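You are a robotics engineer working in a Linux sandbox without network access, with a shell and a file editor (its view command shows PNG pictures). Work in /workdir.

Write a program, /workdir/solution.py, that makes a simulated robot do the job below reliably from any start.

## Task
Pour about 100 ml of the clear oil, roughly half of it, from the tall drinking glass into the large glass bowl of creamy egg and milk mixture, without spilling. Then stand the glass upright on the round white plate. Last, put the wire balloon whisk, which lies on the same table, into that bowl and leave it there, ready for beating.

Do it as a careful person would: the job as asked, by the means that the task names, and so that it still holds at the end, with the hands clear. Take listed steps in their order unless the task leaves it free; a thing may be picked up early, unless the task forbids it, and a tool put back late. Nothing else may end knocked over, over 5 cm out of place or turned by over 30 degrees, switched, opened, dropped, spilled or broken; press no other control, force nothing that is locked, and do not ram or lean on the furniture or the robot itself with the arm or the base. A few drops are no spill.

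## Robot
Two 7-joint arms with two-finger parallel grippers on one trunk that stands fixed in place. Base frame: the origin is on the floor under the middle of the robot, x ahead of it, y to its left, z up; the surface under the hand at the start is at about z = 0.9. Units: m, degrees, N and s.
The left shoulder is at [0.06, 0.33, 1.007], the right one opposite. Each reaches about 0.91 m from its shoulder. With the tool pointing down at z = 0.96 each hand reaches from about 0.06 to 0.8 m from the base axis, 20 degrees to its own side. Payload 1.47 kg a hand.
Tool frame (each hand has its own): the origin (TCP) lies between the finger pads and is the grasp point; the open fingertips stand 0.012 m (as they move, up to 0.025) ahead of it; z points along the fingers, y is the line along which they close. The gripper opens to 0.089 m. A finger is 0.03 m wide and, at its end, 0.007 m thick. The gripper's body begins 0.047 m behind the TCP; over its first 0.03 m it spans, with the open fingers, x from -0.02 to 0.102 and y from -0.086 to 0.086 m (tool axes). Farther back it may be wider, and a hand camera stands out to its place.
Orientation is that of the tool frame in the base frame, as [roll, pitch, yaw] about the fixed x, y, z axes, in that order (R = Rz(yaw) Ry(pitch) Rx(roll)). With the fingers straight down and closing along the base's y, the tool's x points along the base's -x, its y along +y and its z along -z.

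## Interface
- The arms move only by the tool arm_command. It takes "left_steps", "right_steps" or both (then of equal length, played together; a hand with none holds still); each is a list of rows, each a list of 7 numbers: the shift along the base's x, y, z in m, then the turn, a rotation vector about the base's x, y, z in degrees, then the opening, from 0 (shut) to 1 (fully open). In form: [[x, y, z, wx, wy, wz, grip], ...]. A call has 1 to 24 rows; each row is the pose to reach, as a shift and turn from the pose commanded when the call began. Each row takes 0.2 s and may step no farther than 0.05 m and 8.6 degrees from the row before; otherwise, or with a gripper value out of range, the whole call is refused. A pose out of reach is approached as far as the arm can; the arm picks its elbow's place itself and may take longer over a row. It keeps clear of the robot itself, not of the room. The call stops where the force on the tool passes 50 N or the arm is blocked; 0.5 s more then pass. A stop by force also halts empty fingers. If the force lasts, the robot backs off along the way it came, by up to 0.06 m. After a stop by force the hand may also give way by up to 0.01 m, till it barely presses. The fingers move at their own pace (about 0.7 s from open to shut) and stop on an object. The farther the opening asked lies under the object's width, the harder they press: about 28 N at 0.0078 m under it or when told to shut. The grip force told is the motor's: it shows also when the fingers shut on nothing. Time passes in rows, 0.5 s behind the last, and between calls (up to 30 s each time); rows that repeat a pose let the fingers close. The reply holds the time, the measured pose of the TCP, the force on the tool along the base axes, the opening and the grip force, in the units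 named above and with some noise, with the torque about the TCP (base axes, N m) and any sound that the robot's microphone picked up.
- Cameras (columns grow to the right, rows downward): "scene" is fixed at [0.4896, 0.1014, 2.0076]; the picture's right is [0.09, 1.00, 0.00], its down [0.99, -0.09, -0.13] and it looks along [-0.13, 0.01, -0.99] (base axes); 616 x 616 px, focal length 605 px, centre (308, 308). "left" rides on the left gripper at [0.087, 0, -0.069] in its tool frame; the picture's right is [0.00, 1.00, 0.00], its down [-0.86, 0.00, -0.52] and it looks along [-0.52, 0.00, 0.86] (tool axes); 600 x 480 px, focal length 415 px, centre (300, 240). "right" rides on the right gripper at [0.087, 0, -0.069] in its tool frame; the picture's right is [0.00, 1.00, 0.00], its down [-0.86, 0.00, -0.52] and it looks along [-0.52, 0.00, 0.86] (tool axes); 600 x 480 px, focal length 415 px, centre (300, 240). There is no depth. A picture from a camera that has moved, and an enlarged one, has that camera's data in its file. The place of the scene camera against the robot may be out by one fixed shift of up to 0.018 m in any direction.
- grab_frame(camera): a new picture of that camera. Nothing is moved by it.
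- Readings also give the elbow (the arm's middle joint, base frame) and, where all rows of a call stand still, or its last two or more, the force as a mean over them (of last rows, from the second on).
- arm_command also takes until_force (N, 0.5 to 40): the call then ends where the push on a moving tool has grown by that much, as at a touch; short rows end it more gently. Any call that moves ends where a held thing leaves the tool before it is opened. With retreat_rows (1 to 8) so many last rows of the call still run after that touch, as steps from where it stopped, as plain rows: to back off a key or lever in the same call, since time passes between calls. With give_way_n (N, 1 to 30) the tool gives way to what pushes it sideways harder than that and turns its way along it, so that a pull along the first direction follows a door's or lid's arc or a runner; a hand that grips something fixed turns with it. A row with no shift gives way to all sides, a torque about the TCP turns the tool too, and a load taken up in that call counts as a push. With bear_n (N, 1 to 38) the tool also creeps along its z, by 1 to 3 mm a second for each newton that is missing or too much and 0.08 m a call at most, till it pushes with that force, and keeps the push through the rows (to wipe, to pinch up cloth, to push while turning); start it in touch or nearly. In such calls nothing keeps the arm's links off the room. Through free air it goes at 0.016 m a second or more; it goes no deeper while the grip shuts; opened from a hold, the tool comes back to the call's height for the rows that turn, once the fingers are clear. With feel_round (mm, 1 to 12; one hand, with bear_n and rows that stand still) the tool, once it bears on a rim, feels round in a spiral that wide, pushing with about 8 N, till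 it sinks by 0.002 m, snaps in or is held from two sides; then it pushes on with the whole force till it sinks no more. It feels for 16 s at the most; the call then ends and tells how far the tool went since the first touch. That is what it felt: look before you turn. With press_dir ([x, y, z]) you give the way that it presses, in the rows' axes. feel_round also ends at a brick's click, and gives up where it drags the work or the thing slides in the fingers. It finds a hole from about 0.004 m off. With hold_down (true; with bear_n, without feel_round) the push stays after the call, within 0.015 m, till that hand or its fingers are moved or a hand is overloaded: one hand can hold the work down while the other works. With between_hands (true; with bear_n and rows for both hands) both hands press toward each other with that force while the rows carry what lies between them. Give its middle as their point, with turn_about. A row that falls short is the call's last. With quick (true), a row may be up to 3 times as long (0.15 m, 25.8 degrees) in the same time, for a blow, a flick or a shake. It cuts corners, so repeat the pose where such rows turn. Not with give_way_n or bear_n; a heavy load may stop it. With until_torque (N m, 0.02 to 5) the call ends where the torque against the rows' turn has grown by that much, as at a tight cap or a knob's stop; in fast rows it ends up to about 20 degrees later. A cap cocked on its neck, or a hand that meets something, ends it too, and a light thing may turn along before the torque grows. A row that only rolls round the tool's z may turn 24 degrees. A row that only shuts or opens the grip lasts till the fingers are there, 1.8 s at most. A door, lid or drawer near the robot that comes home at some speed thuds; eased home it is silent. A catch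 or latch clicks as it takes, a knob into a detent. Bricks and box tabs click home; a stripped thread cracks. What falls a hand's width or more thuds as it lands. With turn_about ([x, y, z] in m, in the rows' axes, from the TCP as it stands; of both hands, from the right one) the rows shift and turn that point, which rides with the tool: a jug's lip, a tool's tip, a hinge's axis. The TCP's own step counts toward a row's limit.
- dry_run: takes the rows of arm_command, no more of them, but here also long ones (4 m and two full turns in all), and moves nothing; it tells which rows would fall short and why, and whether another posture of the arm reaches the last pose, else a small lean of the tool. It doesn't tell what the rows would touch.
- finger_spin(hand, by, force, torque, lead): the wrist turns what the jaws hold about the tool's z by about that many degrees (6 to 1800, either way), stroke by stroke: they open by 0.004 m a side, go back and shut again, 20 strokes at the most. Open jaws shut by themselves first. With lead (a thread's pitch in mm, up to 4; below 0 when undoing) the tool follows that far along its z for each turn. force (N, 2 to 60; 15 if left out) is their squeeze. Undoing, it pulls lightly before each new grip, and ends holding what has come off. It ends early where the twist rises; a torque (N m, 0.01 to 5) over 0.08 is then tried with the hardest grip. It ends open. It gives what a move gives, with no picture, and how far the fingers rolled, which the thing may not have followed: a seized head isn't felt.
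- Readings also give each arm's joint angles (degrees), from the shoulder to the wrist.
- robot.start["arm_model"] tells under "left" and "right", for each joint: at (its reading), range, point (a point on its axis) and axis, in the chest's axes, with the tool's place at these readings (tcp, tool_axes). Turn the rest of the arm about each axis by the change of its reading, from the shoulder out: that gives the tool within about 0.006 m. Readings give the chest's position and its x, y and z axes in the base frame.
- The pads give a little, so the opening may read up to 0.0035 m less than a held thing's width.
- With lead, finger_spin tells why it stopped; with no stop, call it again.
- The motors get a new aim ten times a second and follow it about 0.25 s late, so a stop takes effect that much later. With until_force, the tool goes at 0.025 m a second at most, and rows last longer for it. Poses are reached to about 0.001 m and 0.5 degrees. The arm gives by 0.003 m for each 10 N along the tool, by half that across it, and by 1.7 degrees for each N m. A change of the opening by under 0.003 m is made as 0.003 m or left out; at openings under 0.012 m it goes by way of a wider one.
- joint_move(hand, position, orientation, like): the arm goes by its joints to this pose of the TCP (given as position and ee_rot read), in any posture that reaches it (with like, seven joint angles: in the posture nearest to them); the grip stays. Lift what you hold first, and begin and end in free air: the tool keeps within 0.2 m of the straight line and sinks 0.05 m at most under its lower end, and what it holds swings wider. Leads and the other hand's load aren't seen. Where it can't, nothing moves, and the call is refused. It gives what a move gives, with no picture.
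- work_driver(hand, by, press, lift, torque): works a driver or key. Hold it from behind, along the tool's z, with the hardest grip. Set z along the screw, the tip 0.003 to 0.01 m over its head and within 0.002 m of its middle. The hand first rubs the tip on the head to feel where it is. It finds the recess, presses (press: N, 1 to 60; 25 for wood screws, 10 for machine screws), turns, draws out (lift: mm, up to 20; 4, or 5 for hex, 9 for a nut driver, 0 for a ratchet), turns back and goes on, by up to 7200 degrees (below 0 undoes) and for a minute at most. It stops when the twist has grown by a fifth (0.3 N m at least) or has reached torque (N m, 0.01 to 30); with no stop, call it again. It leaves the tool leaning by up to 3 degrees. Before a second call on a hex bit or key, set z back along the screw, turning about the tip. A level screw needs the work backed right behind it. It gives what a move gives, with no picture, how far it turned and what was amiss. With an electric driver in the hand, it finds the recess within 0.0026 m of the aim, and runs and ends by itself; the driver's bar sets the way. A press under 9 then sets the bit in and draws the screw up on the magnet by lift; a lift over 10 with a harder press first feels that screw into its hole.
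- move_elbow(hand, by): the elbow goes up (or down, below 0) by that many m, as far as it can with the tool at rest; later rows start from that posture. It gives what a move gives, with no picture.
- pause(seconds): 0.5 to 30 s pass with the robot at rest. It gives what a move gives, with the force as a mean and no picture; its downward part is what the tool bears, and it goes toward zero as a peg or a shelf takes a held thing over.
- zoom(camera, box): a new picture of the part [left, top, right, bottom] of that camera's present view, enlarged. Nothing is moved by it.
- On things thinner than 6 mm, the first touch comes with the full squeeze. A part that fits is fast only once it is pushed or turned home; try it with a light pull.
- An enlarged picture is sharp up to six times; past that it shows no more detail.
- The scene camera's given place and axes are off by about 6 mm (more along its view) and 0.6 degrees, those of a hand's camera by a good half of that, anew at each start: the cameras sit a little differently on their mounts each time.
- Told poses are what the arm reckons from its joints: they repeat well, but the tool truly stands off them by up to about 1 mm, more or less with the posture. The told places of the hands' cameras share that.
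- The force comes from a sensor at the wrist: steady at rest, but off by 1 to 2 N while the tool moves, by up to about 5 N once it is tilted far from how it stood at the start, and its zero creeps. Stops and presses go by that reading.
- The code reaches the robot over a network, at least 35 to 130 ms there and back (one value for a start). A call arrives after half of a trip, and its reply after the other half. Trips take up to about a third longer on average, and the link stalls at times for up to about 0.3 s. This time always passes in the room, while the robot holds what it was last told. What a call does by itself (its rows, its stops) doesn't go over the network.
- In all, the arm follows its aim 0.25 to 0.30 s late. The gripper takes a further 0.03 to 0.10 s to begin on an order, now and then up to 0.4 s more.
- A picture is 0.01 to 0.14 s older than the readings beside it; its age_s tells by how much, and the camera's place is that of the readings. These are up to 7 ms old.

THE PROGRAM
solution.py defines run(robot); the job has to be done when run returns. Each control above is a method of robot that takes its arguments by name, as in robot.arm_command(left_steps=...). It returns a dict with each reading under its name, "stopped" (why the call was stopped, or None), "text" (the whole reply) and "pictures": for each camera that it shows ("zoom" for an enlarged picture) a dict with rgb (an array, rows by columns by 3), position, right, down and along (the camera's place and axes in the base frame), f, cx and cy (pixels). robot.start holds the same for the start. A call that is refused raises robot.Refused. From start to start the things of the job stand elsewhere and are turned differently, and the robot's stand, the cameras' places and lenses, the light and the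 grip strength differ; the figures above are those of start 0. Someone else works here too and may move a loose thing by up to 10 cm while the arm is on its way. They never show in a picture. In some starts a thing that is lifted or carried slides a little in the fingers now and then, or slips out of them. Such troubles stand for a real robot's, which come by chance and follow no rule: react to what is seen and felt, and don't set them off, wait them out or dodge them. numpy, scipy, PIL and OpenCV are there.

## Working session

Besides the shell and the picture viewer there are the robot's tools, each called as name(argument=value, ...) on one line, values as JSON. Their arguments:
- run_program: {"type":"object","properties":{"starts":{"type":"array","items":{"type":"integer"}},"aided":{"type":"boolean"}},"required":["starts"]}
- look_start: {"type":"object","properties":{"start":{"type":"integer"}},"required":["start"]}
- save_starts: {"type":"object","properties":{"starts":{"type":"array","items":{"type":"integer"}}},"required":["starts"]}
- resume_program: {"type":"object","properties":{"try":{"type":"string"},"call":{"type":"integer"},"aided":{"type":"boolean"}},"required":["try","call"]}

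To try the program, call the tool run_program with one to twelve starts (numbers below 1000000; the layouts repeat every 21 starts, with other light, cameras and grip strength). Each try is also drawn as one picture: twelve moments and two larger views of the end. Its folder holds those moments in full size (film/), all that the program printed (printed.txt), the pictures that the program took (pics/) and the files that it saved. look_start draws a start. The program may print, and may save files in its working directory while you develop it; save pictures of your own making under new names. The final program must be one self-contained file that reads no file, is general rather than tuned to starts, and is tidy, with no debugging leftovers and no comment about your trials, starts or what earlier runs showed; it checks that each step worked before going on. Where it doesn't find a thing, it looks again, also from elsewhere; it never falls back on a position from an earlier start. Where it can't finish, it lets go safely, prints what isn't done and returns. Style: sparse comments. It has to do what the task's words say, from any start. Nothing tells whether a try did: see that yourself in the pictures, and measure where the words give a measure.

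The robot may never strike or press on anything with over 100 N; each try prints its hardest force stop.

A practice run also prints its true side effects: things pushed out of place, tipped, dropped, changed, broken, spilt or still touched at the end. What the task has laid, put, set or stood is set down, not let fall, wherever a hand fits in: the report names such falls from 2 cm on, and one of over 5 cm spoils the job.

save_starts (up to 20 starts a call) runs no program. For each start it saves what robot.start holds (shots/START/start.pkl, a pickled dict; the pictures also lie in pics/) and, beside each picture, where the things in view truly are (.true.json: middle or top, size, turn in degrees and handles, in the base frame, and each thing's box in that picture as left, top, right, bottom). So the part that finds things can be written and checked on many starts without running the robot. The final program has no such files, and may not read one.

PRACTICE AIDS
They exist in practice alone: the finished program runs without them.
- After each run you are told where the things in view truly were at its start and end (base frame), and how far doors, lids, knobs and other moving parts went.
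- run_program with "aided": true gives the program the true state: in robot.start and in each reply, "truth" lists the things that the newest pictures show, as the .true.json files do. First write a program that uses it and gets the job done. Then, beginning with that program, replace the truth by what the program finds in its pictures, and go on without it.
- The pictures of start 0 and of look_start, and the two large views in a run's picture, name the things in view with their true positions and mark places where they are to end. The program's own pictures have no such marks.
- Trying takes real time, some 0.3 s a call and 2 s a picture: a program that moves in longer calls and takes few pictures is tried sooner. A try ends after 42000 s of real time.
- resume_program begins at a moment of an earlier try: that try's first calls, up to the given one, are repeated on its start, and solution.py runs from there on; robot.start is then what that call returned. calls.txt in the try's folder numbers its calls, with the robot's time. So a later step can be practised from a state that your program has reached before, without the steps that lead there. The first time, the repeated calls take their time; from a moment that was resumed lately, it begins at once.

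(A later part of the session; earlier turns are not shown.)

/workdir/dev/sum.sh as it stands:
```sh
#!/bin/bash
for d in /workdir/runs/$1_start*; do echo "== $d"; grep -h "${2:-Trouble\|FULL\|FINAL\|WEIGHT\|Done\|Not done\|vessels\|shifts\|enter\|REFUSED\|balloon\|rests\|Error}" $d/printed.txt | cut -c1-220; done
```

run_program(starts=[1,2,3,4,5,6], aided=true)

```text
start 1: the program ran to its end; ended at 207 s after 136 calls; force stops 0; side effects: none; picture: runs/010_start1/film.png
truly, at the start (base frame, m): drinking glass middle [0.65, -0.17, 0.954], turned -90.0 degrees; large glass mixing bowl middle [0.7, 0.05, 0.952], turned -90.0 degrees; side plate middle [0.53, -0.31, 0.91], turned -90.0 degrees; balloon whisk middle [0.551, 0.33, 0.922], turned 0.0 degrees
truly, at the end (base frame, m): drinking glass middle [0.528, -0.313, 0.96], turned -154.0 degrees; large glass mixing bowl middle [0.7, 0.05, 0.952], turned -90.0 degrees; side plate middle [0.53, -0.31, 0.91], turned -90.0 degrees; balloon whisk middle [0.667, 0.067, 0.991], turned -31.0 degrees
9.0, 7.1] miss [-0.0004 -0.0008  0.0007] [ 0.0002 -0.2    -0.1104]
  [176.6] handle [0.5506 0.3317 0.921 ] 0.3769637375334064 0.7
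  [179.2] at left [0.4455 0.3315 0.9321] [6.2, -31.4, -8.3, 163.9, -11.0, 17.8, 7.7] miss [-0.0001  0.0005  0.0001] [ 0.0015 -0.3     0.177 ]
  [179.2] handle [0.5506 0.3313 0.9216] 0.10957696536220467 0.69
  [181.7] grip whisk 0.0208
  [184.0]       TRUE whisk [0.551 0.331 1.072] {'yaw': 0.0, 'tilt': 5}
  [184.0] at left [0.4452 0.3313 1.0822] [8.2, -41.7, -6.7, 144.4, -7.4, 47.6, 5.7] miss [-0.0003 -0.0002  0.0001] [ 0.0872 -0.0998  0.1495]
  [184.0] spot bowl 0.86 [0.705  0.0495] 0.10957696536220467 0.14
  [184.0] held whisk [ 0.0868 -0.0001  0.059 ] [0.919  0.0041 0.3941] 0.82 0.0208
  [184.0] best 1.5001722671013387 -30
  [187.8]       TRUE whisk [0.658 0.076 1.108] {'yaw': -29.0, 'tilt': 25}
  [187.8] at left [0.5831 0.1193 1.17  ] [21.1, 28.8, 2.0, 43.3, -1.4, 108.2, -7.0] miss [-0.0001  0.0001 -0.0008] [ 0.0311  0.4273 -0.3907]
  [187.8] spot bowl 0.77 [0.7035 0.0495] 0.10957696536220467 0.14
  [187.8] held whisk [0.0865 0.0001 0.0586] [0.9179 0.0048 0.3967] 0.8 0.0208
  [190.5]       TRUE whisk [0.655 0.076 1.045] {'yaw': -30.0, 'tilt': 29}
  [190.5] at left [0.5816 0.1191 1.1108] [20.3, 20.6, 2.3, 66.4, -0.7, 93.8, -7.4] miss [-0.0002 -0.0001  0.0006] [ 0.2533 -0.2315  0.1379]
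  [190.5] held whisk [ 0.0849 -0.0001  0.0638] [0.8892 0.0031 0.4576] 0.73 0.0208
  [192.4]       TRUE whisk [0.657 0.076 1.012] {'yaw': -30.0, 'tilt': 25}
  [192.4] at left [0.5801 0.1212 1.0725] [19.9, 14.0, 2.3, 82.8, -0.5, 80.0, -7.6] miss [ 0.0004  0.0007 -0.0001] [-0.3402  0.0444 -0.0636]
  [195.6]       TRUE whisk [0.659 0.074 0.992] {'yaw': -30.0, 'tilt': 21}
  [195.6] lower stopped in row 13 (left hand): the force on the tool changed by as much as was asked; the commanded pose now lies on the row's line, as far along as the tool got [0.5806 0.1203 1.0465] [-0.2, 0.2, -1.0]
  [195.6] held whisk [0.0848 0.0007 0.0688] [0.8639 0.0086 0.5037] 0.75 0.0208
  [195.6] balloon [ 0.0305 -0.0179  0.0365] -27.246598782561076
  [197.7]       TRUE whisk [0.667 0.067 0.991] {'yaw': -31.0, 'tilt': 20}
  [199.5] at left [0.5758 0.1224 1.1369] [19.8, 16.1, 2.7, 69.3, -0.7, 91.5, -7.5] miss [-0.0003  0.0001  0.    ] [-0.  -0.   0.1]
  [199.5] rests [0.658  0.0744 0.9751] 0.64
  [204.6] jump left [46.7, -56.7, -7.3, 106.7, -21.0, 112.7, -149.4] [  48.  -20.  -13.   95.   -4.  105. -146.]
  [206.5] balloon [ 0.0354 -0.0225  0.0404] -20.320862989782412
Done.

start 2: the program ran to its end; ended at 201 s after 139 calls; force stops 0; side effects: none; picture: runs/010_start2/film.png
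truly, at the start (base frame, m): drinking glass middle [0.6, -0.07, 0.954], turned -90.0 degrees; large glass mixing bowl middle [0.65, 0.15, 0.952], turned -90.0 degrees; side plate middle [0.48, -0.21, 0.91], turned -90.0 degrees; balloon whisk middle [0.501, 0.43, 0.922], turned 0.0 degrees
truly, at the end (base frame, m): drinking glass middle [0.486, -0.206, 0.96], turned -59.0 degrees; large glass mixing bowl middle [0.65, 0.15, 0.952], turned -90.0 degrees; side plate middle [0.48, -0.21, 0.91], turned -90.0 degrees; balloon whisk middle [0.614, 0.163, 0.991], turned -16.0 degrees
[ 0.0003  0.0002 -0.0002] [-0.0014 -0.1    -0.0235]
  [172.0] handle [0.5021 0.4302 0.9221] -0.09024990424557099 0.65
  [174.5] at left [0.3974 0.4297 0.9325] [1.6, -38.3, -23.0, 161.8, -12.3, 33.7, -10.8] miss [ 0.0003 -0.0006  0.0005] [-0.0932 -0.0996  0.2724]
  [174.5] handle [0.5007 0.4297 0.9221] -0.1919400662730212 0.57
  [176.7] grip whisk 0.0208
  [178.9]       TRUE whisk [0.501 0.429 1.071] {'yaw': 0.0, 'tilt': 5}
  [178.9] at left [0.397  0.4294 1.082 ] [3.8, -44.7, -17.7, 140.6, -9.2, 61.2, -8.8] miss [-0.0004 -0.0003 -0.0005] [0. 0. 0.]
  [178.9] spot bowl 0.87 [0.6585 0.1515] -0.1919400662730212 0.14
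  [178.9] held whisk [0.0922 0.0006 0.046 ] [0.9646 0.0036 0.2637] 0.72 0.0208
  [178.9] best 1.0240227811064195 -15
  [182.6]       TRUE whisk [0.604 0.167 1.106] {'yaw': -15.0, 'tilt': 29}
  [182.6] at left [0.5248 0.1876 1.1711] [17.4, 16.2, -0.7, 60.7, 0.3, 111.8, 2.3] miss [0.0001 0.0001 0.001 ] [-0.078   0.0326 -0.2965]
  [182.6] spot bowl 0.79 [0.66  0.153] -0.1919400662730212 0.14
  [182.6] held whisk [0.0907 0.0008 0.0534] [0.9314 0.0068 0.364 ] 0.72 0.0208
  [184.9]       TRUE whisk [0.608 0.167 1.051] {'yaw': -15.0, 'tilt': 24}
  [184.9] at left [0.5227 0.1902 1.107 ] [17.4, 4.2, -0.5, 88.4, -0.2, 90.1, 1.9] miss [ 0.0003  0.0002 -0.0012] [-0.11   -0.0204  0.3533]
  [184.9] held whisk [0.0907 0.0005 0.0525] [0.9344 0.0047 0.3561] 0.7 0.0208
  [186.5]       TRUE whisk [0.607 0.167 1.014] {'yaw': -15.0, 'tilt': 25}
  [186.5] at left [0.5223 0.1898 1.071 ] [17.2, 3.4, -0.5, 95.2, 0.3, 84.5, 2.2] miss [-0.0005  0.     -0.0001] [ 0.2386 -0.0253 -0.2727]
  [189.3]       TRUE whisk [0.608 0.167 0.992] {'yaw': -15.0, 'tilt': 24}
  [189.3] lower stopped in row 11 (left hand): the force on the tool changed by as much as was asked; the commanded pose now lies on the row's line, as far along as the tool got [0.5225 0.1899 1.048 ] [0.3, -0.7, -0.8]
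  [189.3] held whisk [0.0906 0.0006 0.0532] [0.9275 0.0044 0.3739] 0.74 0.0208
  [189.3] balloon [ 0.0345 -0.0089  0.0473] -25.153213222842364
  [191.7]       TRUE whisk [0.614 0.163 0.991] {'yaw': -16.0, 'tilt': 20}
  [193.7] at left [0.528  0.1889 1.138 ] [16.8, 7.3, -0.2, 79.3, 0.3, 96.5, 2.2] miss [ 0.0007 -0.0001 -0.0003] [0. 0. 0.]
  [193.7] rests [0.6114 0.1621 0.9864] 0.67
  [195.1] REFUSED joint_move was refused: it found no way there; nothing moved
  [197.0] REFUSED joint_move was refused: it found no way there; nothing moved
  [201.2] balloon [ 0.0419 -0.0179  0.0534] -19.240491129828854
Done.

start 3: the program ran to its end; ended at 198 s after 135 calls; force stops 0; side effects: none; picture: runs/010_start3/film.png
truly, at the start (base frame, m): drinking glass middle [0.6, -0.02, 0.954], turned -90.0 degrees; large glass mixing bowl middle [0.65, 0.2, 0.952], turned -90.0 degrees; side plate middle [0.48, -0.16, 0.91], turned -90.0 degrees; balloon whisk middle [0.501, 0.48, 0.922], turned 0.0 degrees
truly, at the end (base frame, m): drinking glass middle [0.478, -0.157, 0.96], turned -120.0 degrees; large glass mixing bowl middle [0.65, 0.2, 0.952], turned -90.0 degrees; side plate middle [0.48, -0.16, 0.91], turned -90.0 degrees; balloon whisk middle [0.615, 0.21, 0.991], turned -17.0 degrees
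4 0.0005 0.0001] [ 0.0969 -0.0997 -0.0115]
  [170.3] handle [0.5028 0.4786 0.9222] -0.15629315525502652 0.73
  [172.7] at left [0.3975 0.4783 0.931 ] [3.5, -30.8, -30.0, 152.9, -13.5, 41.1, -15.9] miss [-0.0003 -0.0006 -0.001 ] [-0.2893  0.1012  0.0658]
  [172.7] handle [0.5004 0.4788 0.9224] 0.06348475760223637 0.67
  [175.0] grip whisk 0.0207
  [177.2]       TRUE whisk [0.501 0.478 1.072] {'yaw': 0.0, 'tilt': 5}
  [177.2] at left [0.3975 0.4778 1.0819] [5.1, -36.7, -24.1, 131.9, -10.9, 67.9, -14.0] miss [ 0.     -0.0005  0.0009] [-0.0006 -0.1     0.1   ]
  [177.2] spot bowl 0.85 [0.648 0.198] 0.06348475760223637 0.14
  [177.2] held whisk [0.0988 0.0006 0.0372] [ 0.9846 -0.0023  0.1747] 0.73 0.0207
  [177.2] best 0.9742871902597775 -15
  [180.8]       TRUE whisk [0.596 0.214 1.112] {'yaw': -15.0, 'tilt': 24}
  [180.8] at left [0.5125 0.2361 1.1703] [17.6, 16.1, -7.7, 60.7, 1.4, 117.0, -4.5] miss [ 0.0008  0.0007 -0.0003] [ 0.268   0.1773 -0.1801]
  [180.8] spot bowl 0.62 [0.6495 0.1995] 0.06348475760223637 0.14
  [180.8] held whisk [0.0988 0.0007 0.0392] [ 0.981  -0.0024  0.1938] 0.74 0.0207
  [182.9]       TRUE whisk [0.596 0.215 1.053] {'yaw': -15.0, 'tilt': 23}
  [182.9] at left [0.5115 0.2366 1.1103] [18.5, 9.6, -7.2, 80.0, 0.0, 103.3, -3.7] miss [-0.0011 -0.0006 -0.0005] [-0.4734  0.0477 -0.1229]
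  [182.9] held whisk [0.0966 0.0006 0.0357] [ 0.9879 -0.0034  0.1548] 0.72 0.0207
  [184.8]       TRUE whisk [0.598 0.214 1.013] {'yaw': -15.0, 'tilt': 25}
  [184.8] at left [0.5164 0.2371 1.0733] [18.1, 11.2, -7.1, 84.0, 0.4, 99.9, -4.5] miss [ 0.0003  0.0009 -0.    ] [0.0975 0.0692 0.2896]
  [187.8]       TRUE whisk [0.599 0.214 0.989] {'yaw': -15.0, 'tilt': 25}
  [187.8] lower stopped in row 12 (left hand): the force on the tool changed by as much as was asked; the commanded pose now lies on the row's line, as far along as the tool got [0.5171 0.2372 1.0494] [0.1, 0.4, -0.6]
  [187.8] held whisk [ 0.0955 -0.0002  0.0475] [ 0.9689 -0.0107  0.247 ] 0.68 0.0207
  [187.8] balloon [ 0.0291 -0.006   0.0301] -29.203118393340734
  [189.9]       TRUE whisk [0.615 0.21  0.991] {'yaw': -17.0, 'tilt': 19}
  [191.7] at left [0.5392 0.2312 1.1358] [16.5, 21.7, -6.8, 58.8, 1.7, 115.0, -5.3] miss [-0.0003 -0.     -0.0005] [ 0.1718 -0.463   0.0218]
  [191.7] rests [0.5935 0.2183 0.9702] 0.76
  [196.6] jump left [39.4, -55.8, -6.6, 106.8, -17.8, 111.1, -154.1] [  64.  -31.  -23.  101.  -12.  108. -140.]
  [198.4] balloon [ 0.0341 -0.0081  0.0363] -19.835556894568146
Done.

start 4: the program ran to its end; ended at 205 s after 135 calls; force stops 0; side effects: none; picture: runs/010_start4/film.png
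truly, at the start (base frame, m): drinking glass middle [0.7, -0.07, 0.954], turned -90.0 degrees; large glass mixing bowl middle [0.75, 0.15, 0.952], turned -90.0 degrees; side plate middle [0.58, -0.21, 0.91], turned -90.0 degrees; balloon whisk middle [0.601, 0.43, 0.922], turned 0.0 degrees
truly, at the end (base frame, m): drinking glass middle [0.583, -0.204, 0.96], turned -136.0 degrees; large glass mixing bowl middle [0.75, 0.15, 0.952], turned -90.0 degrees; side plate middle [0.58, -0.21, 0.91], turned -90.0 degrees; balloon whisk middle [0.713, 0.164, 0.99], turned -16.0 degrees
 0.9216] -0.4425218980585391 0.73
  [176.3] at left [0.498  0.4298 0.9317] [24.9, -21.7, -45.2, 157.5, -18.3, 2.4, -5.7] miss [ 0.0009  0.0001 -0.0003] [0.0805 0.1993 0.2192]
  [176.3] handle [0.6018 0.4295 0.9228] 0.09178682543973664 0.65
  [178.5] grip whisk 0.0207
  [180.7]       TRUE whisk [0.6   0.429 1.072] {'yaw': 0.0, 'tilt': 5}
  [180.7] at left [0.4971 0.4291 1.0821] [20.1, -37.2, -32.0, 142.2, -19.2, 33.4, -0.9] miss [-0.0009 -0.0007  0.0004] [-0.1572  0.0018 -0.0237]
  [180.7] spot bowl 0.89 [0.7515 0.156 ] 0.09178682543973664 0.14
  [180.7] held whisk [ 0.0769 -0.0004  0.0704] [ 0.8435 -0.0094  0.5371] 0.72 0.0207
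  [180.7] best 1.026159747878329 -15
  [184.4]       TRUE whisk [0.698 0.171 1.108] {'yaw': -15.0, 'tilt': 24}
  [184.4] at left [0.6161 0.1933 1.1678] [31.5, 17.6, -24.4, 65.0, 8.5, 90.3, -6.1] miss [ 0.0005  0.0003 -0.0011] [ 0.097   0.0884 -0.0473]
  [184.4] spot bowl 0.81 [0.75  0.156] 0.09178682543973664 0.14
  [184.4] held whisk [ 0.0757 -0.0007  0.0731] [ 0.831  -0.0097  0.5561] 0.73 0.0207
  [186.5]       TRUE whisk [0.696 0.171 1.052] {'yaw': -15.0, 'tilt': 23}
  [186.5] at left [0.6133 0.1928 1.1101] [34.0, 11.9, -23.6, 82.4, 5.6, 77.2, -5.0] miss [-0.0002 -0.0001  0.0003] [-0.2975 -0.2209 -0.0081]
  [186.5] held whisk [ 0.0744 -0.0008  0.0775] [ 0.8043 -0.0072  0.5942] 0.74 0.0207
  [188.3]       TRUE whisk [0.697 0.17  1.02 ] {'yaw': -15.0, 'tilt': 20}
  [188.3] at left [0.6119 0.1934 1.0741] [34.8, 7.9, -23.0, 94.3, 4.6, 65.9, -4.6] miss [0.0008 0.0003 0.0008] [0.2852 0.1698 0.2039]
  [191.3]       TRUE whisk [0.699 0.17  0.998] {'yaw': -15.0, 'tilt': 17}
  [191.3] lower stopped in row 12 (left hand): the force on the tool changed by as much as was asked; the commanded pose now lies on the row's line, as far along as the tool got [0.612  0.1936 1.0473] [0.4, -0.4, -1.3]
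  [191.3] held whisk [ 0.0783 -0.0002  0.0686] [ 0.8556 -0.0041  0.5176] 0.75 0.0207
  [191.3] balloon [ 0.0412 -0.012   0.0653] -18.67564152017497
  [193.6]       TRUE whisk [0.713 0.164 0.99 ] {'yaw': -16.0, 'tilt': 21}
  [195.6] at left [0.5928 0.1993 1.1359] [34.1, 4.8, -22.0, 87.5, 3.0, 75.4, -3.6] miss [-0.0004 -0.      0.0006] [0.0266 0.0964 0.    ]
  [195.6] rests [0.7133 0.1639 0.9931] 0.74
  [196.9] REFUSED joint_move was refused: it found no way there; nothing moved
  [202.8] jump left [18.0, -54.8, -3.1, 108.1, -8.4, 106.9, -168.1] [  48.  -25.   -5.   95.   -2.  110. -138.]
  [204.6] balloon [ 0.0544 -0.0183  0.0612] -18.62249319632975
Done.

start 5: the program ran to its end; ended at 212 s after 134 calls; force stops 0; side effects: none; picture: runs/010_start5/film.png
truly, at the start (base frame, m): drinking glass middle [0.6, -0.07, 0.954], turned -90.0 degrees; large glass mixing bowl middle [0.65, 0.15, 0.952], turned -90.0 degrees; side plate middle [0.48, -0.21, 0.91], turned -90.0 degrees; balloon whisk middle [0.501, 0.43, 0.922], turned 0.0 degrees
truly, at the end (base frame, m): drinking glass middle [0.481, -0.206, 0.96], turned -136.0 degrees; large glass mixing bowl middle [0.65, 0.15, 0.952], turned -90.0 degrees; side plate middle [0.48, -0.21, 0.91], turned -90.0 degrees; balloon whisk middle [0.614, 0.158, 0.991], turned -17.0 degrees
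, -11.5, 51.8, -9.0] miss [ 0.0011 -0.0002  0.0005] [-0.0019 -0.2    -0.0767]
  [182.9] handle [0.5019 0.4312 0.9217] -0.1742443179343818 0.68
  [185.6] at left [0.396  0.4316 0.9314] [4.0, -33.8, -23.3, 155.9, -12.4, 42.0, -9.5] miss [-0.0009  0.0001 -0.0006] [-0.0018 -0.3     0.3258]
  [185.6] handle [0.5023 0.4307 0.9222] -0.1584557006791157 0.63
  [187.9] grip whisk 0.0208
  [190.2]       TRUE whisk [0.5   0.43  1.071] {'yaw': -1.0, 'tilt': 5}
  [190.2] at left [0.3958 0.4312 1.081 ] [5.8, -39.1, -18.4, 134.5, -9.5, 68.7, -8.4] miss [-0.0002 -0.0004 -0.0004] [-0.  -0.   0.1]
  [190.2] spot bowl 0.85 [0.648 0.15 ] -0.1584557006791157 0.14
  [190.2] held whisk [ 0.0987 -0.0006  0.0367] [0.9857 0.0022 0.1683] 0.73 0.0208
  [190.2] best 1.070691740829136 -15
  [193.9]       TRUE whisk [0.596 0.164 1.112] {'yaw': -15.0, 'tilt': 24}
  [193.9] at left [0.5124 0.1858 1.1713] [18.6, 20.4, -2.0, 54.2, 1.3, 119.5, 2.6] miss [0.0007 0.0001 0.0007] [ 0.0345  0.207  -0.3689]
  [193.9] spot bowl 0.76 [0.6495 0.15  ] -0.1584557006791157 0.14
  [193.9] held whisk [ 0.0982 -0.0001  0.0389] [0.9837 0.0036 0.1797] 0.69 0.0208
  [196.2]       TRUE whisk [0.597 0.163 1.052] {'yaw': -15.0, 'tilt': 23}
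  [196.2] at left [0.5134 0.1857 1.1105] [19.0, 13.8, -1.8, 74.2, 0.5, 105.7, 2.4] miss [-0.0002 -0.0002 -0.0012] [-0.3637  0.0428  0.189 ]
  [196.2] held whisk [ 0.0989 -0.0004  0.0371] [0.985  0.0027 0.1723] 0.68 0.0208
  [198.1]       TRUE whisk [0.596 0.163 1.016] {'yaw': -15.0, 'tilt': 23}
  [198.1] at left [0.5125 0.186  1.0747] [18.8, 12.0, -1.7, 82.6, 0.9, 99.1, 2.1] miss [-0.0003  0.0001  0.001 ] [0.1614 0.2433 0.1284]
  [201.1]       TRUE whisk [0.596 0.163 0.992] {'yaw': -15.0, 'tilt': 23}
  [201.1] lower stopped in row 12 (left hand): the force on the tool changed by as much as was asked; the commanded pose now lies on the row's line, as far along as the tool got [0.5125 0.1858 1.0502] [0.1, 0.5, 0.2]
  [201.1] held whisk [ 0.097  -0.0013  0.0445] [ 0.9748 -0.0037  0.2231] 0.66 0.0208
  [201.1] balloon [ 0.0305 -0.0074  0.039 ] -26.688860545474082
  [203.5]       TRUE whisk [0.614 0.158 0.991] {'yaw': -17.0, 'tilt': 19}
  [205.6] at left [0.5331 0.1809 1.1371] [18.1, 21.6, -1.4, 58.6, 1.1, 113.6, 2.1] miss [-0.0002  0.0007 -0.0005] [0. 0. 0.]
  [205.6] rests [0.5986 0.1658 0.9769] 0.66
  [210.6] jump left [63.5, -58.3, -8.6, 105.3, -27.8, 118.4, -138.3] [  75.  -32.  -29.   99.  -16.  109. -135.]
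  [212.4] balloon [ 0.0392 -0.0111  0.0428] -19.901342099569895
Done.

start 6: the program ran to its end; ended at 205 s after 138 calls; force stops 0; side effects: none; picture: runs/010_start6/film.png
truly, at the start (base frame, m): drinking glass middle [0.5, -0.02, 0.954], turned -90.0 degrees; large glass mixing bowl middle [0.55, 0.2, 0.952], turned -90.0 degrees; side plate middle [0.38, -0.16, 0.91], turned -90.0 degrees; balloon whisk middle [0.401, 0.48, 0.922], turned 0.0 degrees
truly, at the end (base frame, m): drinking glass middle [0.386, -0.161, 0.96], turned -150.0 degrees; large glass mixing bowl middle [0.55, 0.2, 0.952], turned -90.0 degrees; side plate middle [0.38, -0.16, 0.91], turned -90.0 degrees; balloon whisk middle [0.512, 0.21, 0.99], turned -16.0 degrees
  0.2972]
  [176.4] handle [0.404  0.4782 0.922 ] -0.09617251807750207 0.67
  [178.8] at left [0.299  0.4785 0.9319] [12.7, -68.5, -46.6, 162.3, -42.9, 66.3, -0.6] miss [-0.      0.0001 -0.0001] [ 0.0959 -0.2003  0.2295]
  [178.8] handle [0.4025 0.4784 0.9218] -0.1352740446094584 0.65
  [181.1] grip whisk 0.0208
  [183.2]       TRUE whisk [0.401 0.478 1.072] {'yaw': 0.0, 'tilt': 5}
  [183.2] at left [0.299  0.4785 1.0822] [19.4, -64.4, -31.2, 139.3, -28.1, 85.4, -1.0] miss [0.     0.     0.0003] [-0.0004 -0.1    -0.1   ]
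  [183.2] spot bowl 0.87 [0.558 0.198] -0.1352740446094584 0.14
  [183.2] held whisk [0.0974 0.0012 0.0348] [0.9887 0.0002 0.1499] 0.81 0.0208
  [183.2] best 0.87350519185092 -15
  [186.9]       TRUE whisk [0.505 0.215 1.109] {'yaw': -14.0, 'tilt': 25}
  [186.9] at left [0.4243 0.2355 1.1697] [37.9, -2.4, -22.2, 83.9, -1.1, 113.8, 0.7] miss [ 0.0003  0.0004 -0.0004] [-0.3966 -0.022  -0.183 ]
  [186.9] spot bowl 0.78 [0.558 0.198] -0.1352740446094584 0.14
  [186.9] held whisk [0.0978 0.0008 0.0468] [ 0.9674 -0.0007  0.2533] 0.74 0.0208
  [189.0]       TRUE whisk [0.505 0.212 1.062] {'yaw': -15.0, 'tilt': 19}
  [189.0] at left [0.4188 0.2354 1.1125] [38.0, -13.2, -19.8, 104.6, -3.9, 96.8, 3.6] miss [-0.001  -0.0005 -0.0002] [-0.0311  0.3483  0.2821]
  [189.0] held whisk [ 0.095  -0.0003  0.0525] [ 0.9558 -0.0081  0.2939] 0.7 0.0208
  [190.6]       TRUE whisk [0.509 0.212 1.03 ] {'yaw': -15.0, 'tilt': 17}
  [190.6] at left [0.4209 0.236  1.0775] [40.4, -15.8, -22.2, 112.6, -4.9, 89.1, 4.4] miss [0.0002 0.0006 0.0003] [ 0.1851 -0.2544 -0.1544]
  [194.4]       TRUE whisk [0.509 0.212 0.995] {'yaw': -15.0, 'tilt': 17}
  [194.4] lower stopped in row 16 (left hand): the force on the tool changed by as much as was asked; the commanded pose now lies on the row's line, as far along as the tool got [0.4213 0.2359 1.042 ] [0.2, 0.1, -0.7]
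  [194.4] held whisk [0.0978 0.0008 0.0353] [ 0.9876 -0.0038  0.1569] 0.76 0.0208
  [194.4] balloon [ 0.0451 -0.0131  0.0671] -16.126248160339237
  [196.7]       TRUE whisk [0.512 0.21  0.99 ] {'yaw': -16.0, 'tilt': 21}
  [198.5] at left [0.432  0.2334 1.1313] [39.2, -11.5, -21.5, 100.0, -3.4, 97.8, 2.8] miss [-0.0003 -0.0001 -0.    ] [ 0.   0.  -0.1]
  [198.5] rests [0.5126 0.2095 0.9868] 0.64
  [199.9] REFUSED joint_move was refused: it found no way there; nothing moved
  [201.6] REFUSED joint_move was refused: it found no way there; nothing moved
  [204.6] balloon [ 0.0445 -0.014   0.0509] -21.00790086553171
Done.
```

```bash
cd /workdir; ls runs; dev/sum.sh 010
```

```text
003_start0
004_start0
005_start0
006_start0
007_start0
008_start0
009_start0
009_start7
010_start1
010_start2
010_start3
010_start4
010_start5
010_start6
== /workdir/runs/010_start1
  [0.0] REFUSED joint_move was refused: it found no way there; nothing moved
  [3.0] REFUSED joint_move was refused: it found no way there; nothing moved
  [6.2] shifts [[0.0104, 0.0041], [-0.003, 0.006], [0.0135, 0.006]]
  [6.2] vessels [[0.7, -0.408, 0.08, 1.0]]
  [30.6] enter glass right 3.5027623418166582 -15
  [77.8] WEIGHT before -3.918 0.019
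  [132.7] WEIGHT after -3.773 0.012
  [142.3] FULL 302.4483279707292 POURED 112.1734555945693
  [157.8] stood [ 0.5298 -0.3133  1.0142] [-0.0012 -0.0054  1.    ] 0.8166666666666667 FINAL 103.46656236872235
  [160.3] REFUSED joint_move was refused: it found no way there; nothing moved
  [162.3] REFUSED joint_move was refused: it found no way there; nothing moved
  [170.8] enter whisk left 2.8049170442979077 60
  [195.6] balloon [ 0.0305 -0.0179  0.0365] -27.246598782561076
  [199.5] rests [0.658  0.0744 0.9751] 0.64
  [206.5] balloon [ 0.0354 -0.0225  0.0404] -20.320862989782412
Done.
== /workdir/runs/010_start2
  [0.0] REFUSED joint_move was refused: it found no way there; nothing moved
  [2.4] REFUSED joint_move was refused: it found no way there; nothing moved
  [6.0] shifts [[0.0052, 0.032], [-0.0015, 0.03], [0.0045, 0.03]]
  [6.0] vessels [[0.74, -0.342, 0.105, 1.0], [0.32, 0.155, 0.05, 1.0], [0.308, 0.0, 0.055, 1.0]]
  [27.9] enter glass right 3.7856116379753115 60
  [74.9] WEIGHT before -3.629 0.027
  [130.1] WEIGHT after -2.574 0.028
  [138.8] FULL 208.37381860482273 POURED 108.32091410738262
  [154.1] stood [ 0.4867 -0.205   1.014 ] [-0.01   -0.0101  0.9999] 0.85 FINAL 103.76406036636818
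  [157.4] REFUSED joint_move was refused: it found no way there; nothing moved
  [159.2] REFUSED joint_move was refused: it found no way there; nothing moved
  [166.5] enter whisk left 2.364780954543411 68
  [189.3] balloon [ 0.0345 -0.0089  0.0473] -25.153213222842364
  [193.7] rests [0.6114 0.1621 0.9864] 0.67
  [195.1] REFUSED joint_move was refused: it found no way there; nothing moved
  [197.0] REFUSED joint_move was refused: it found no way there; nothing moved
  [201.2] balloon [ 0.0419 -0.0179  0.0534] -19.240491129828854
Done.
== /workdir/runs/010_start3
  [0.0] REFUSED joint_move was refused: it found no way there; nothing moved
  [2.6] REFUSED joint_move was refused: it found no way there; nothing moved
  [5.7] shifts [[-0.0076, 0.0087], [-0.003, 0.0105], [-0.009, 0.0075]]
  [5.7] vessels [[0.745, -0.268, 0.105, 1.0]]
  [25.7] enter glass right 3.2750137398574792 -15
  [71.3] WEIGHT before -2.994 0.033
  [127.3] WEIGHT after -2.014 0.033
  [136.2] FULL 212.44770187169513 POURED 107.0603733867283
  [150.9] stood [ 0.4792 -0.1566  1.0132] [-0.002   0.0091  1.    ] 0.7333333333333333 FINAL 98.9315292296324
  [153.5] REFUSED joint_move was refused: it found no way there; nothing moved
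  [164.8] enter whisk left 2.2792155344816836 75
  [187.8] balloon [ 0.0291 -0.006   0.0301] -29.203118393340734
  [191.7] rests [0.5935 0.2183 0.9702] 0.76
  [198.4] balloon [ 0.0341 -0.0081  0.0363] -19.835556894568146
Done.
== /workdir/runs/010_start4
  [0.0] REFUSED joint_move was refused: it found no way there; nothing moved
  [2.7] REFUSED joint_move was refused: it found no way there; nothing moved
  [5.5] shifts [[-0.0047, 0.0059], [-0.018, 0.006], [-0.006, 0.0045]]
  [5.5] vessels [[0.832, -0.278, 0.085, 1.0], [0.842, -0.312, 0.105, 1.0]]
  [30.3] enter glass right 3.4856474579374863 -15
  [75.0] WEIGHT before -3.803 0.03
  [129.8] WEIGHT after -3.117 0.027
  [138.6] FULL 210.40839218819613 POURED 101.44262386077834
  [153.5] stood [ 0.5825 -0.2057  1.012 ] [0.0001 0.0052 1.    ] 0.7166666666666667 FINAL 98.9315292296324
  [168.5] enter whisk left 2.6263232101002703 52
  [191.3] balloon [ 0.0412 -0.012   0.0653] -18.67564152017497
  [195.6] rests [0.7133 0.1639 0.9931] 0.74
  [196.9] REFUSED joint_move was refused: it found no way there; nothing moved
  [204.6] balloon [ 0.0544 -0.0183  0.0612] -18.62249319632975
Done.
== /workdir/runs/010_start5
  [2.2] REFUSED joint_move was refused: it found no way there; nothing moved
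  [4.8] REFUSED joint_move was refused: it found no way there; nothing moved
  [6.3] shifts [[-0.0015, 0.009], [0.006, 0.0075]]
  [6.3] vessels [[0.67, -0.315, 0.08, 1.0]]
  [32.0] enter glass right 3.4133188228151115 -15
  [78.3] WEIGHT before -2.831 0.04
  [134.4] WEIGHT after -1.607 0.047
  [143.6] FULL 210.40839218819613 POURED 106.80363096326148
  [158.9] stood [ 0.4826 -0.2076  1.0132] [ 0.01   -0.0044  0.9999] 0.8416666666666667 FINAL 98.6936981708878
  [161.9] REFUSED joint_move was refused: it found no way there; nothing moved
  [177.1] enter whisk left 2.4210084288477827 75
  [201.1] balloon [ 0.0305 -0.0074  0.039 ] -26.688860545474082
  [205.6] rests [0.5986 0.1658 0.9769] 0.66
  [212.4] balloon [ 0.0392 -0.0111  0.0428] -19.901342099569895
Done.
== /workdir/runs/010_start6
  [0.0] REFUSED joint_move was refused: it found no way there; nothing moved
  [2.3] REFUSED joint_move was refused: it found no way there; nothing moved
  [5.6] shifts [[0.001, -0.0048], [-0.0075, -0.003], [0.0015, -0.003]]
  [5.6] vessels [[0.645, -0.265, 0.105, 1.0], [0.782, -0.34, 0.055, 1.0], [0.94, -0.23, 0.108, 1.0]]
  [31.1] enter glass right 3.906389002396016 0
  [76.1] WEIGHT before -3.541 0.025
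  [130.7] WEIGHT after -2.737 0.024
  [139.8] FULL 212.44770187169513 POURED 105.27337285455502
  [155.3] stood [ 0.3866 -0.1636  1.0126] [-0.0169  0.0128  0.9998] 0.7 FINAL 100.71409648966458
  [157.8] REFUSED joint_move was refused: it found no way there; nothing moved
  [171.2] enter whisk left 2.288966433302536 75
  [194.4] balloon [ 0.0451 -0.0131  0.0671] -16.126248160339237
  [198.5] rests [0.5126 0.2095 0.9868] 0.64
  [199.9] REFUSED joint_move was refused: it found no way there; nothing moved
  [201.6] REFUSED joint_move was refused: it found no way there; nothing moved
  [204.6] balloon [ 0.0445 -0.014   0.0509] -21.00790086553171
Done.
```

View /workdir/runs/010_start2/film.png

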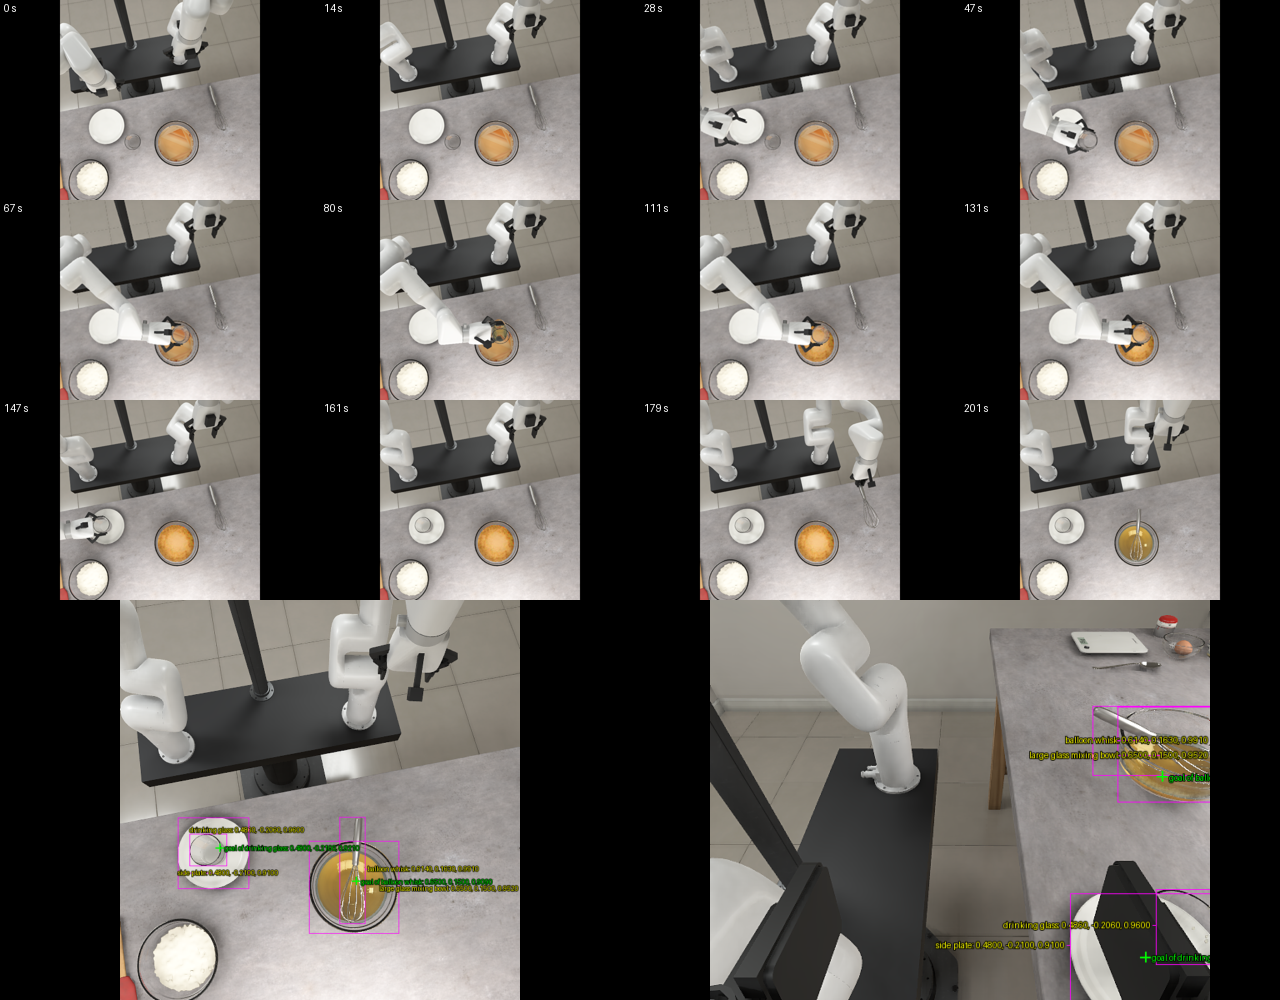

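```bash
cd /workdir; ls; ls dev; wc -l dev/p*.py dev/debug.py; cat dev/build.sh; cat dev/sum.sh
```

```text
__pycache__
dev
pics
runs
shots
solution.py
start0
base.py
build.sh
debug.py
e1.py
e2.py
e3.py
e4.py
kin.py
lib.py
mont.py
p1_head.py
p2_vision.py
p3_arm.py
p4_rig.py
p5_job.py
sum.sh
   90 dev/p1_head.py
  298 dev/p2_vision.py
  193 dev/p3_arm.py
  115 dev/p4_rig.py
  436 dev/p5_job.py
   36 dev/debug.py
 1168 total
#!/bin/bash
cd /workdir/dev
cat p1_head.py p2_vision.py p3_arm.py p4_rig.py p5_job.py debug.py > ../solution.py
python3 -m py_compile ../solution.py && wc -l ../solution.py
#!/bin/bash
for d in /workdir/runs/$1_start*; do echo "== $d"; grep -h "${2:-Trouble\|FULL\|FINAL\|WEIGHT\|Done\|Not done\|vessels\|shifts\|enter\|REFUSED\|balloon\|rests\|Error}" $d/printed.txt | cut -c1-220; done
```

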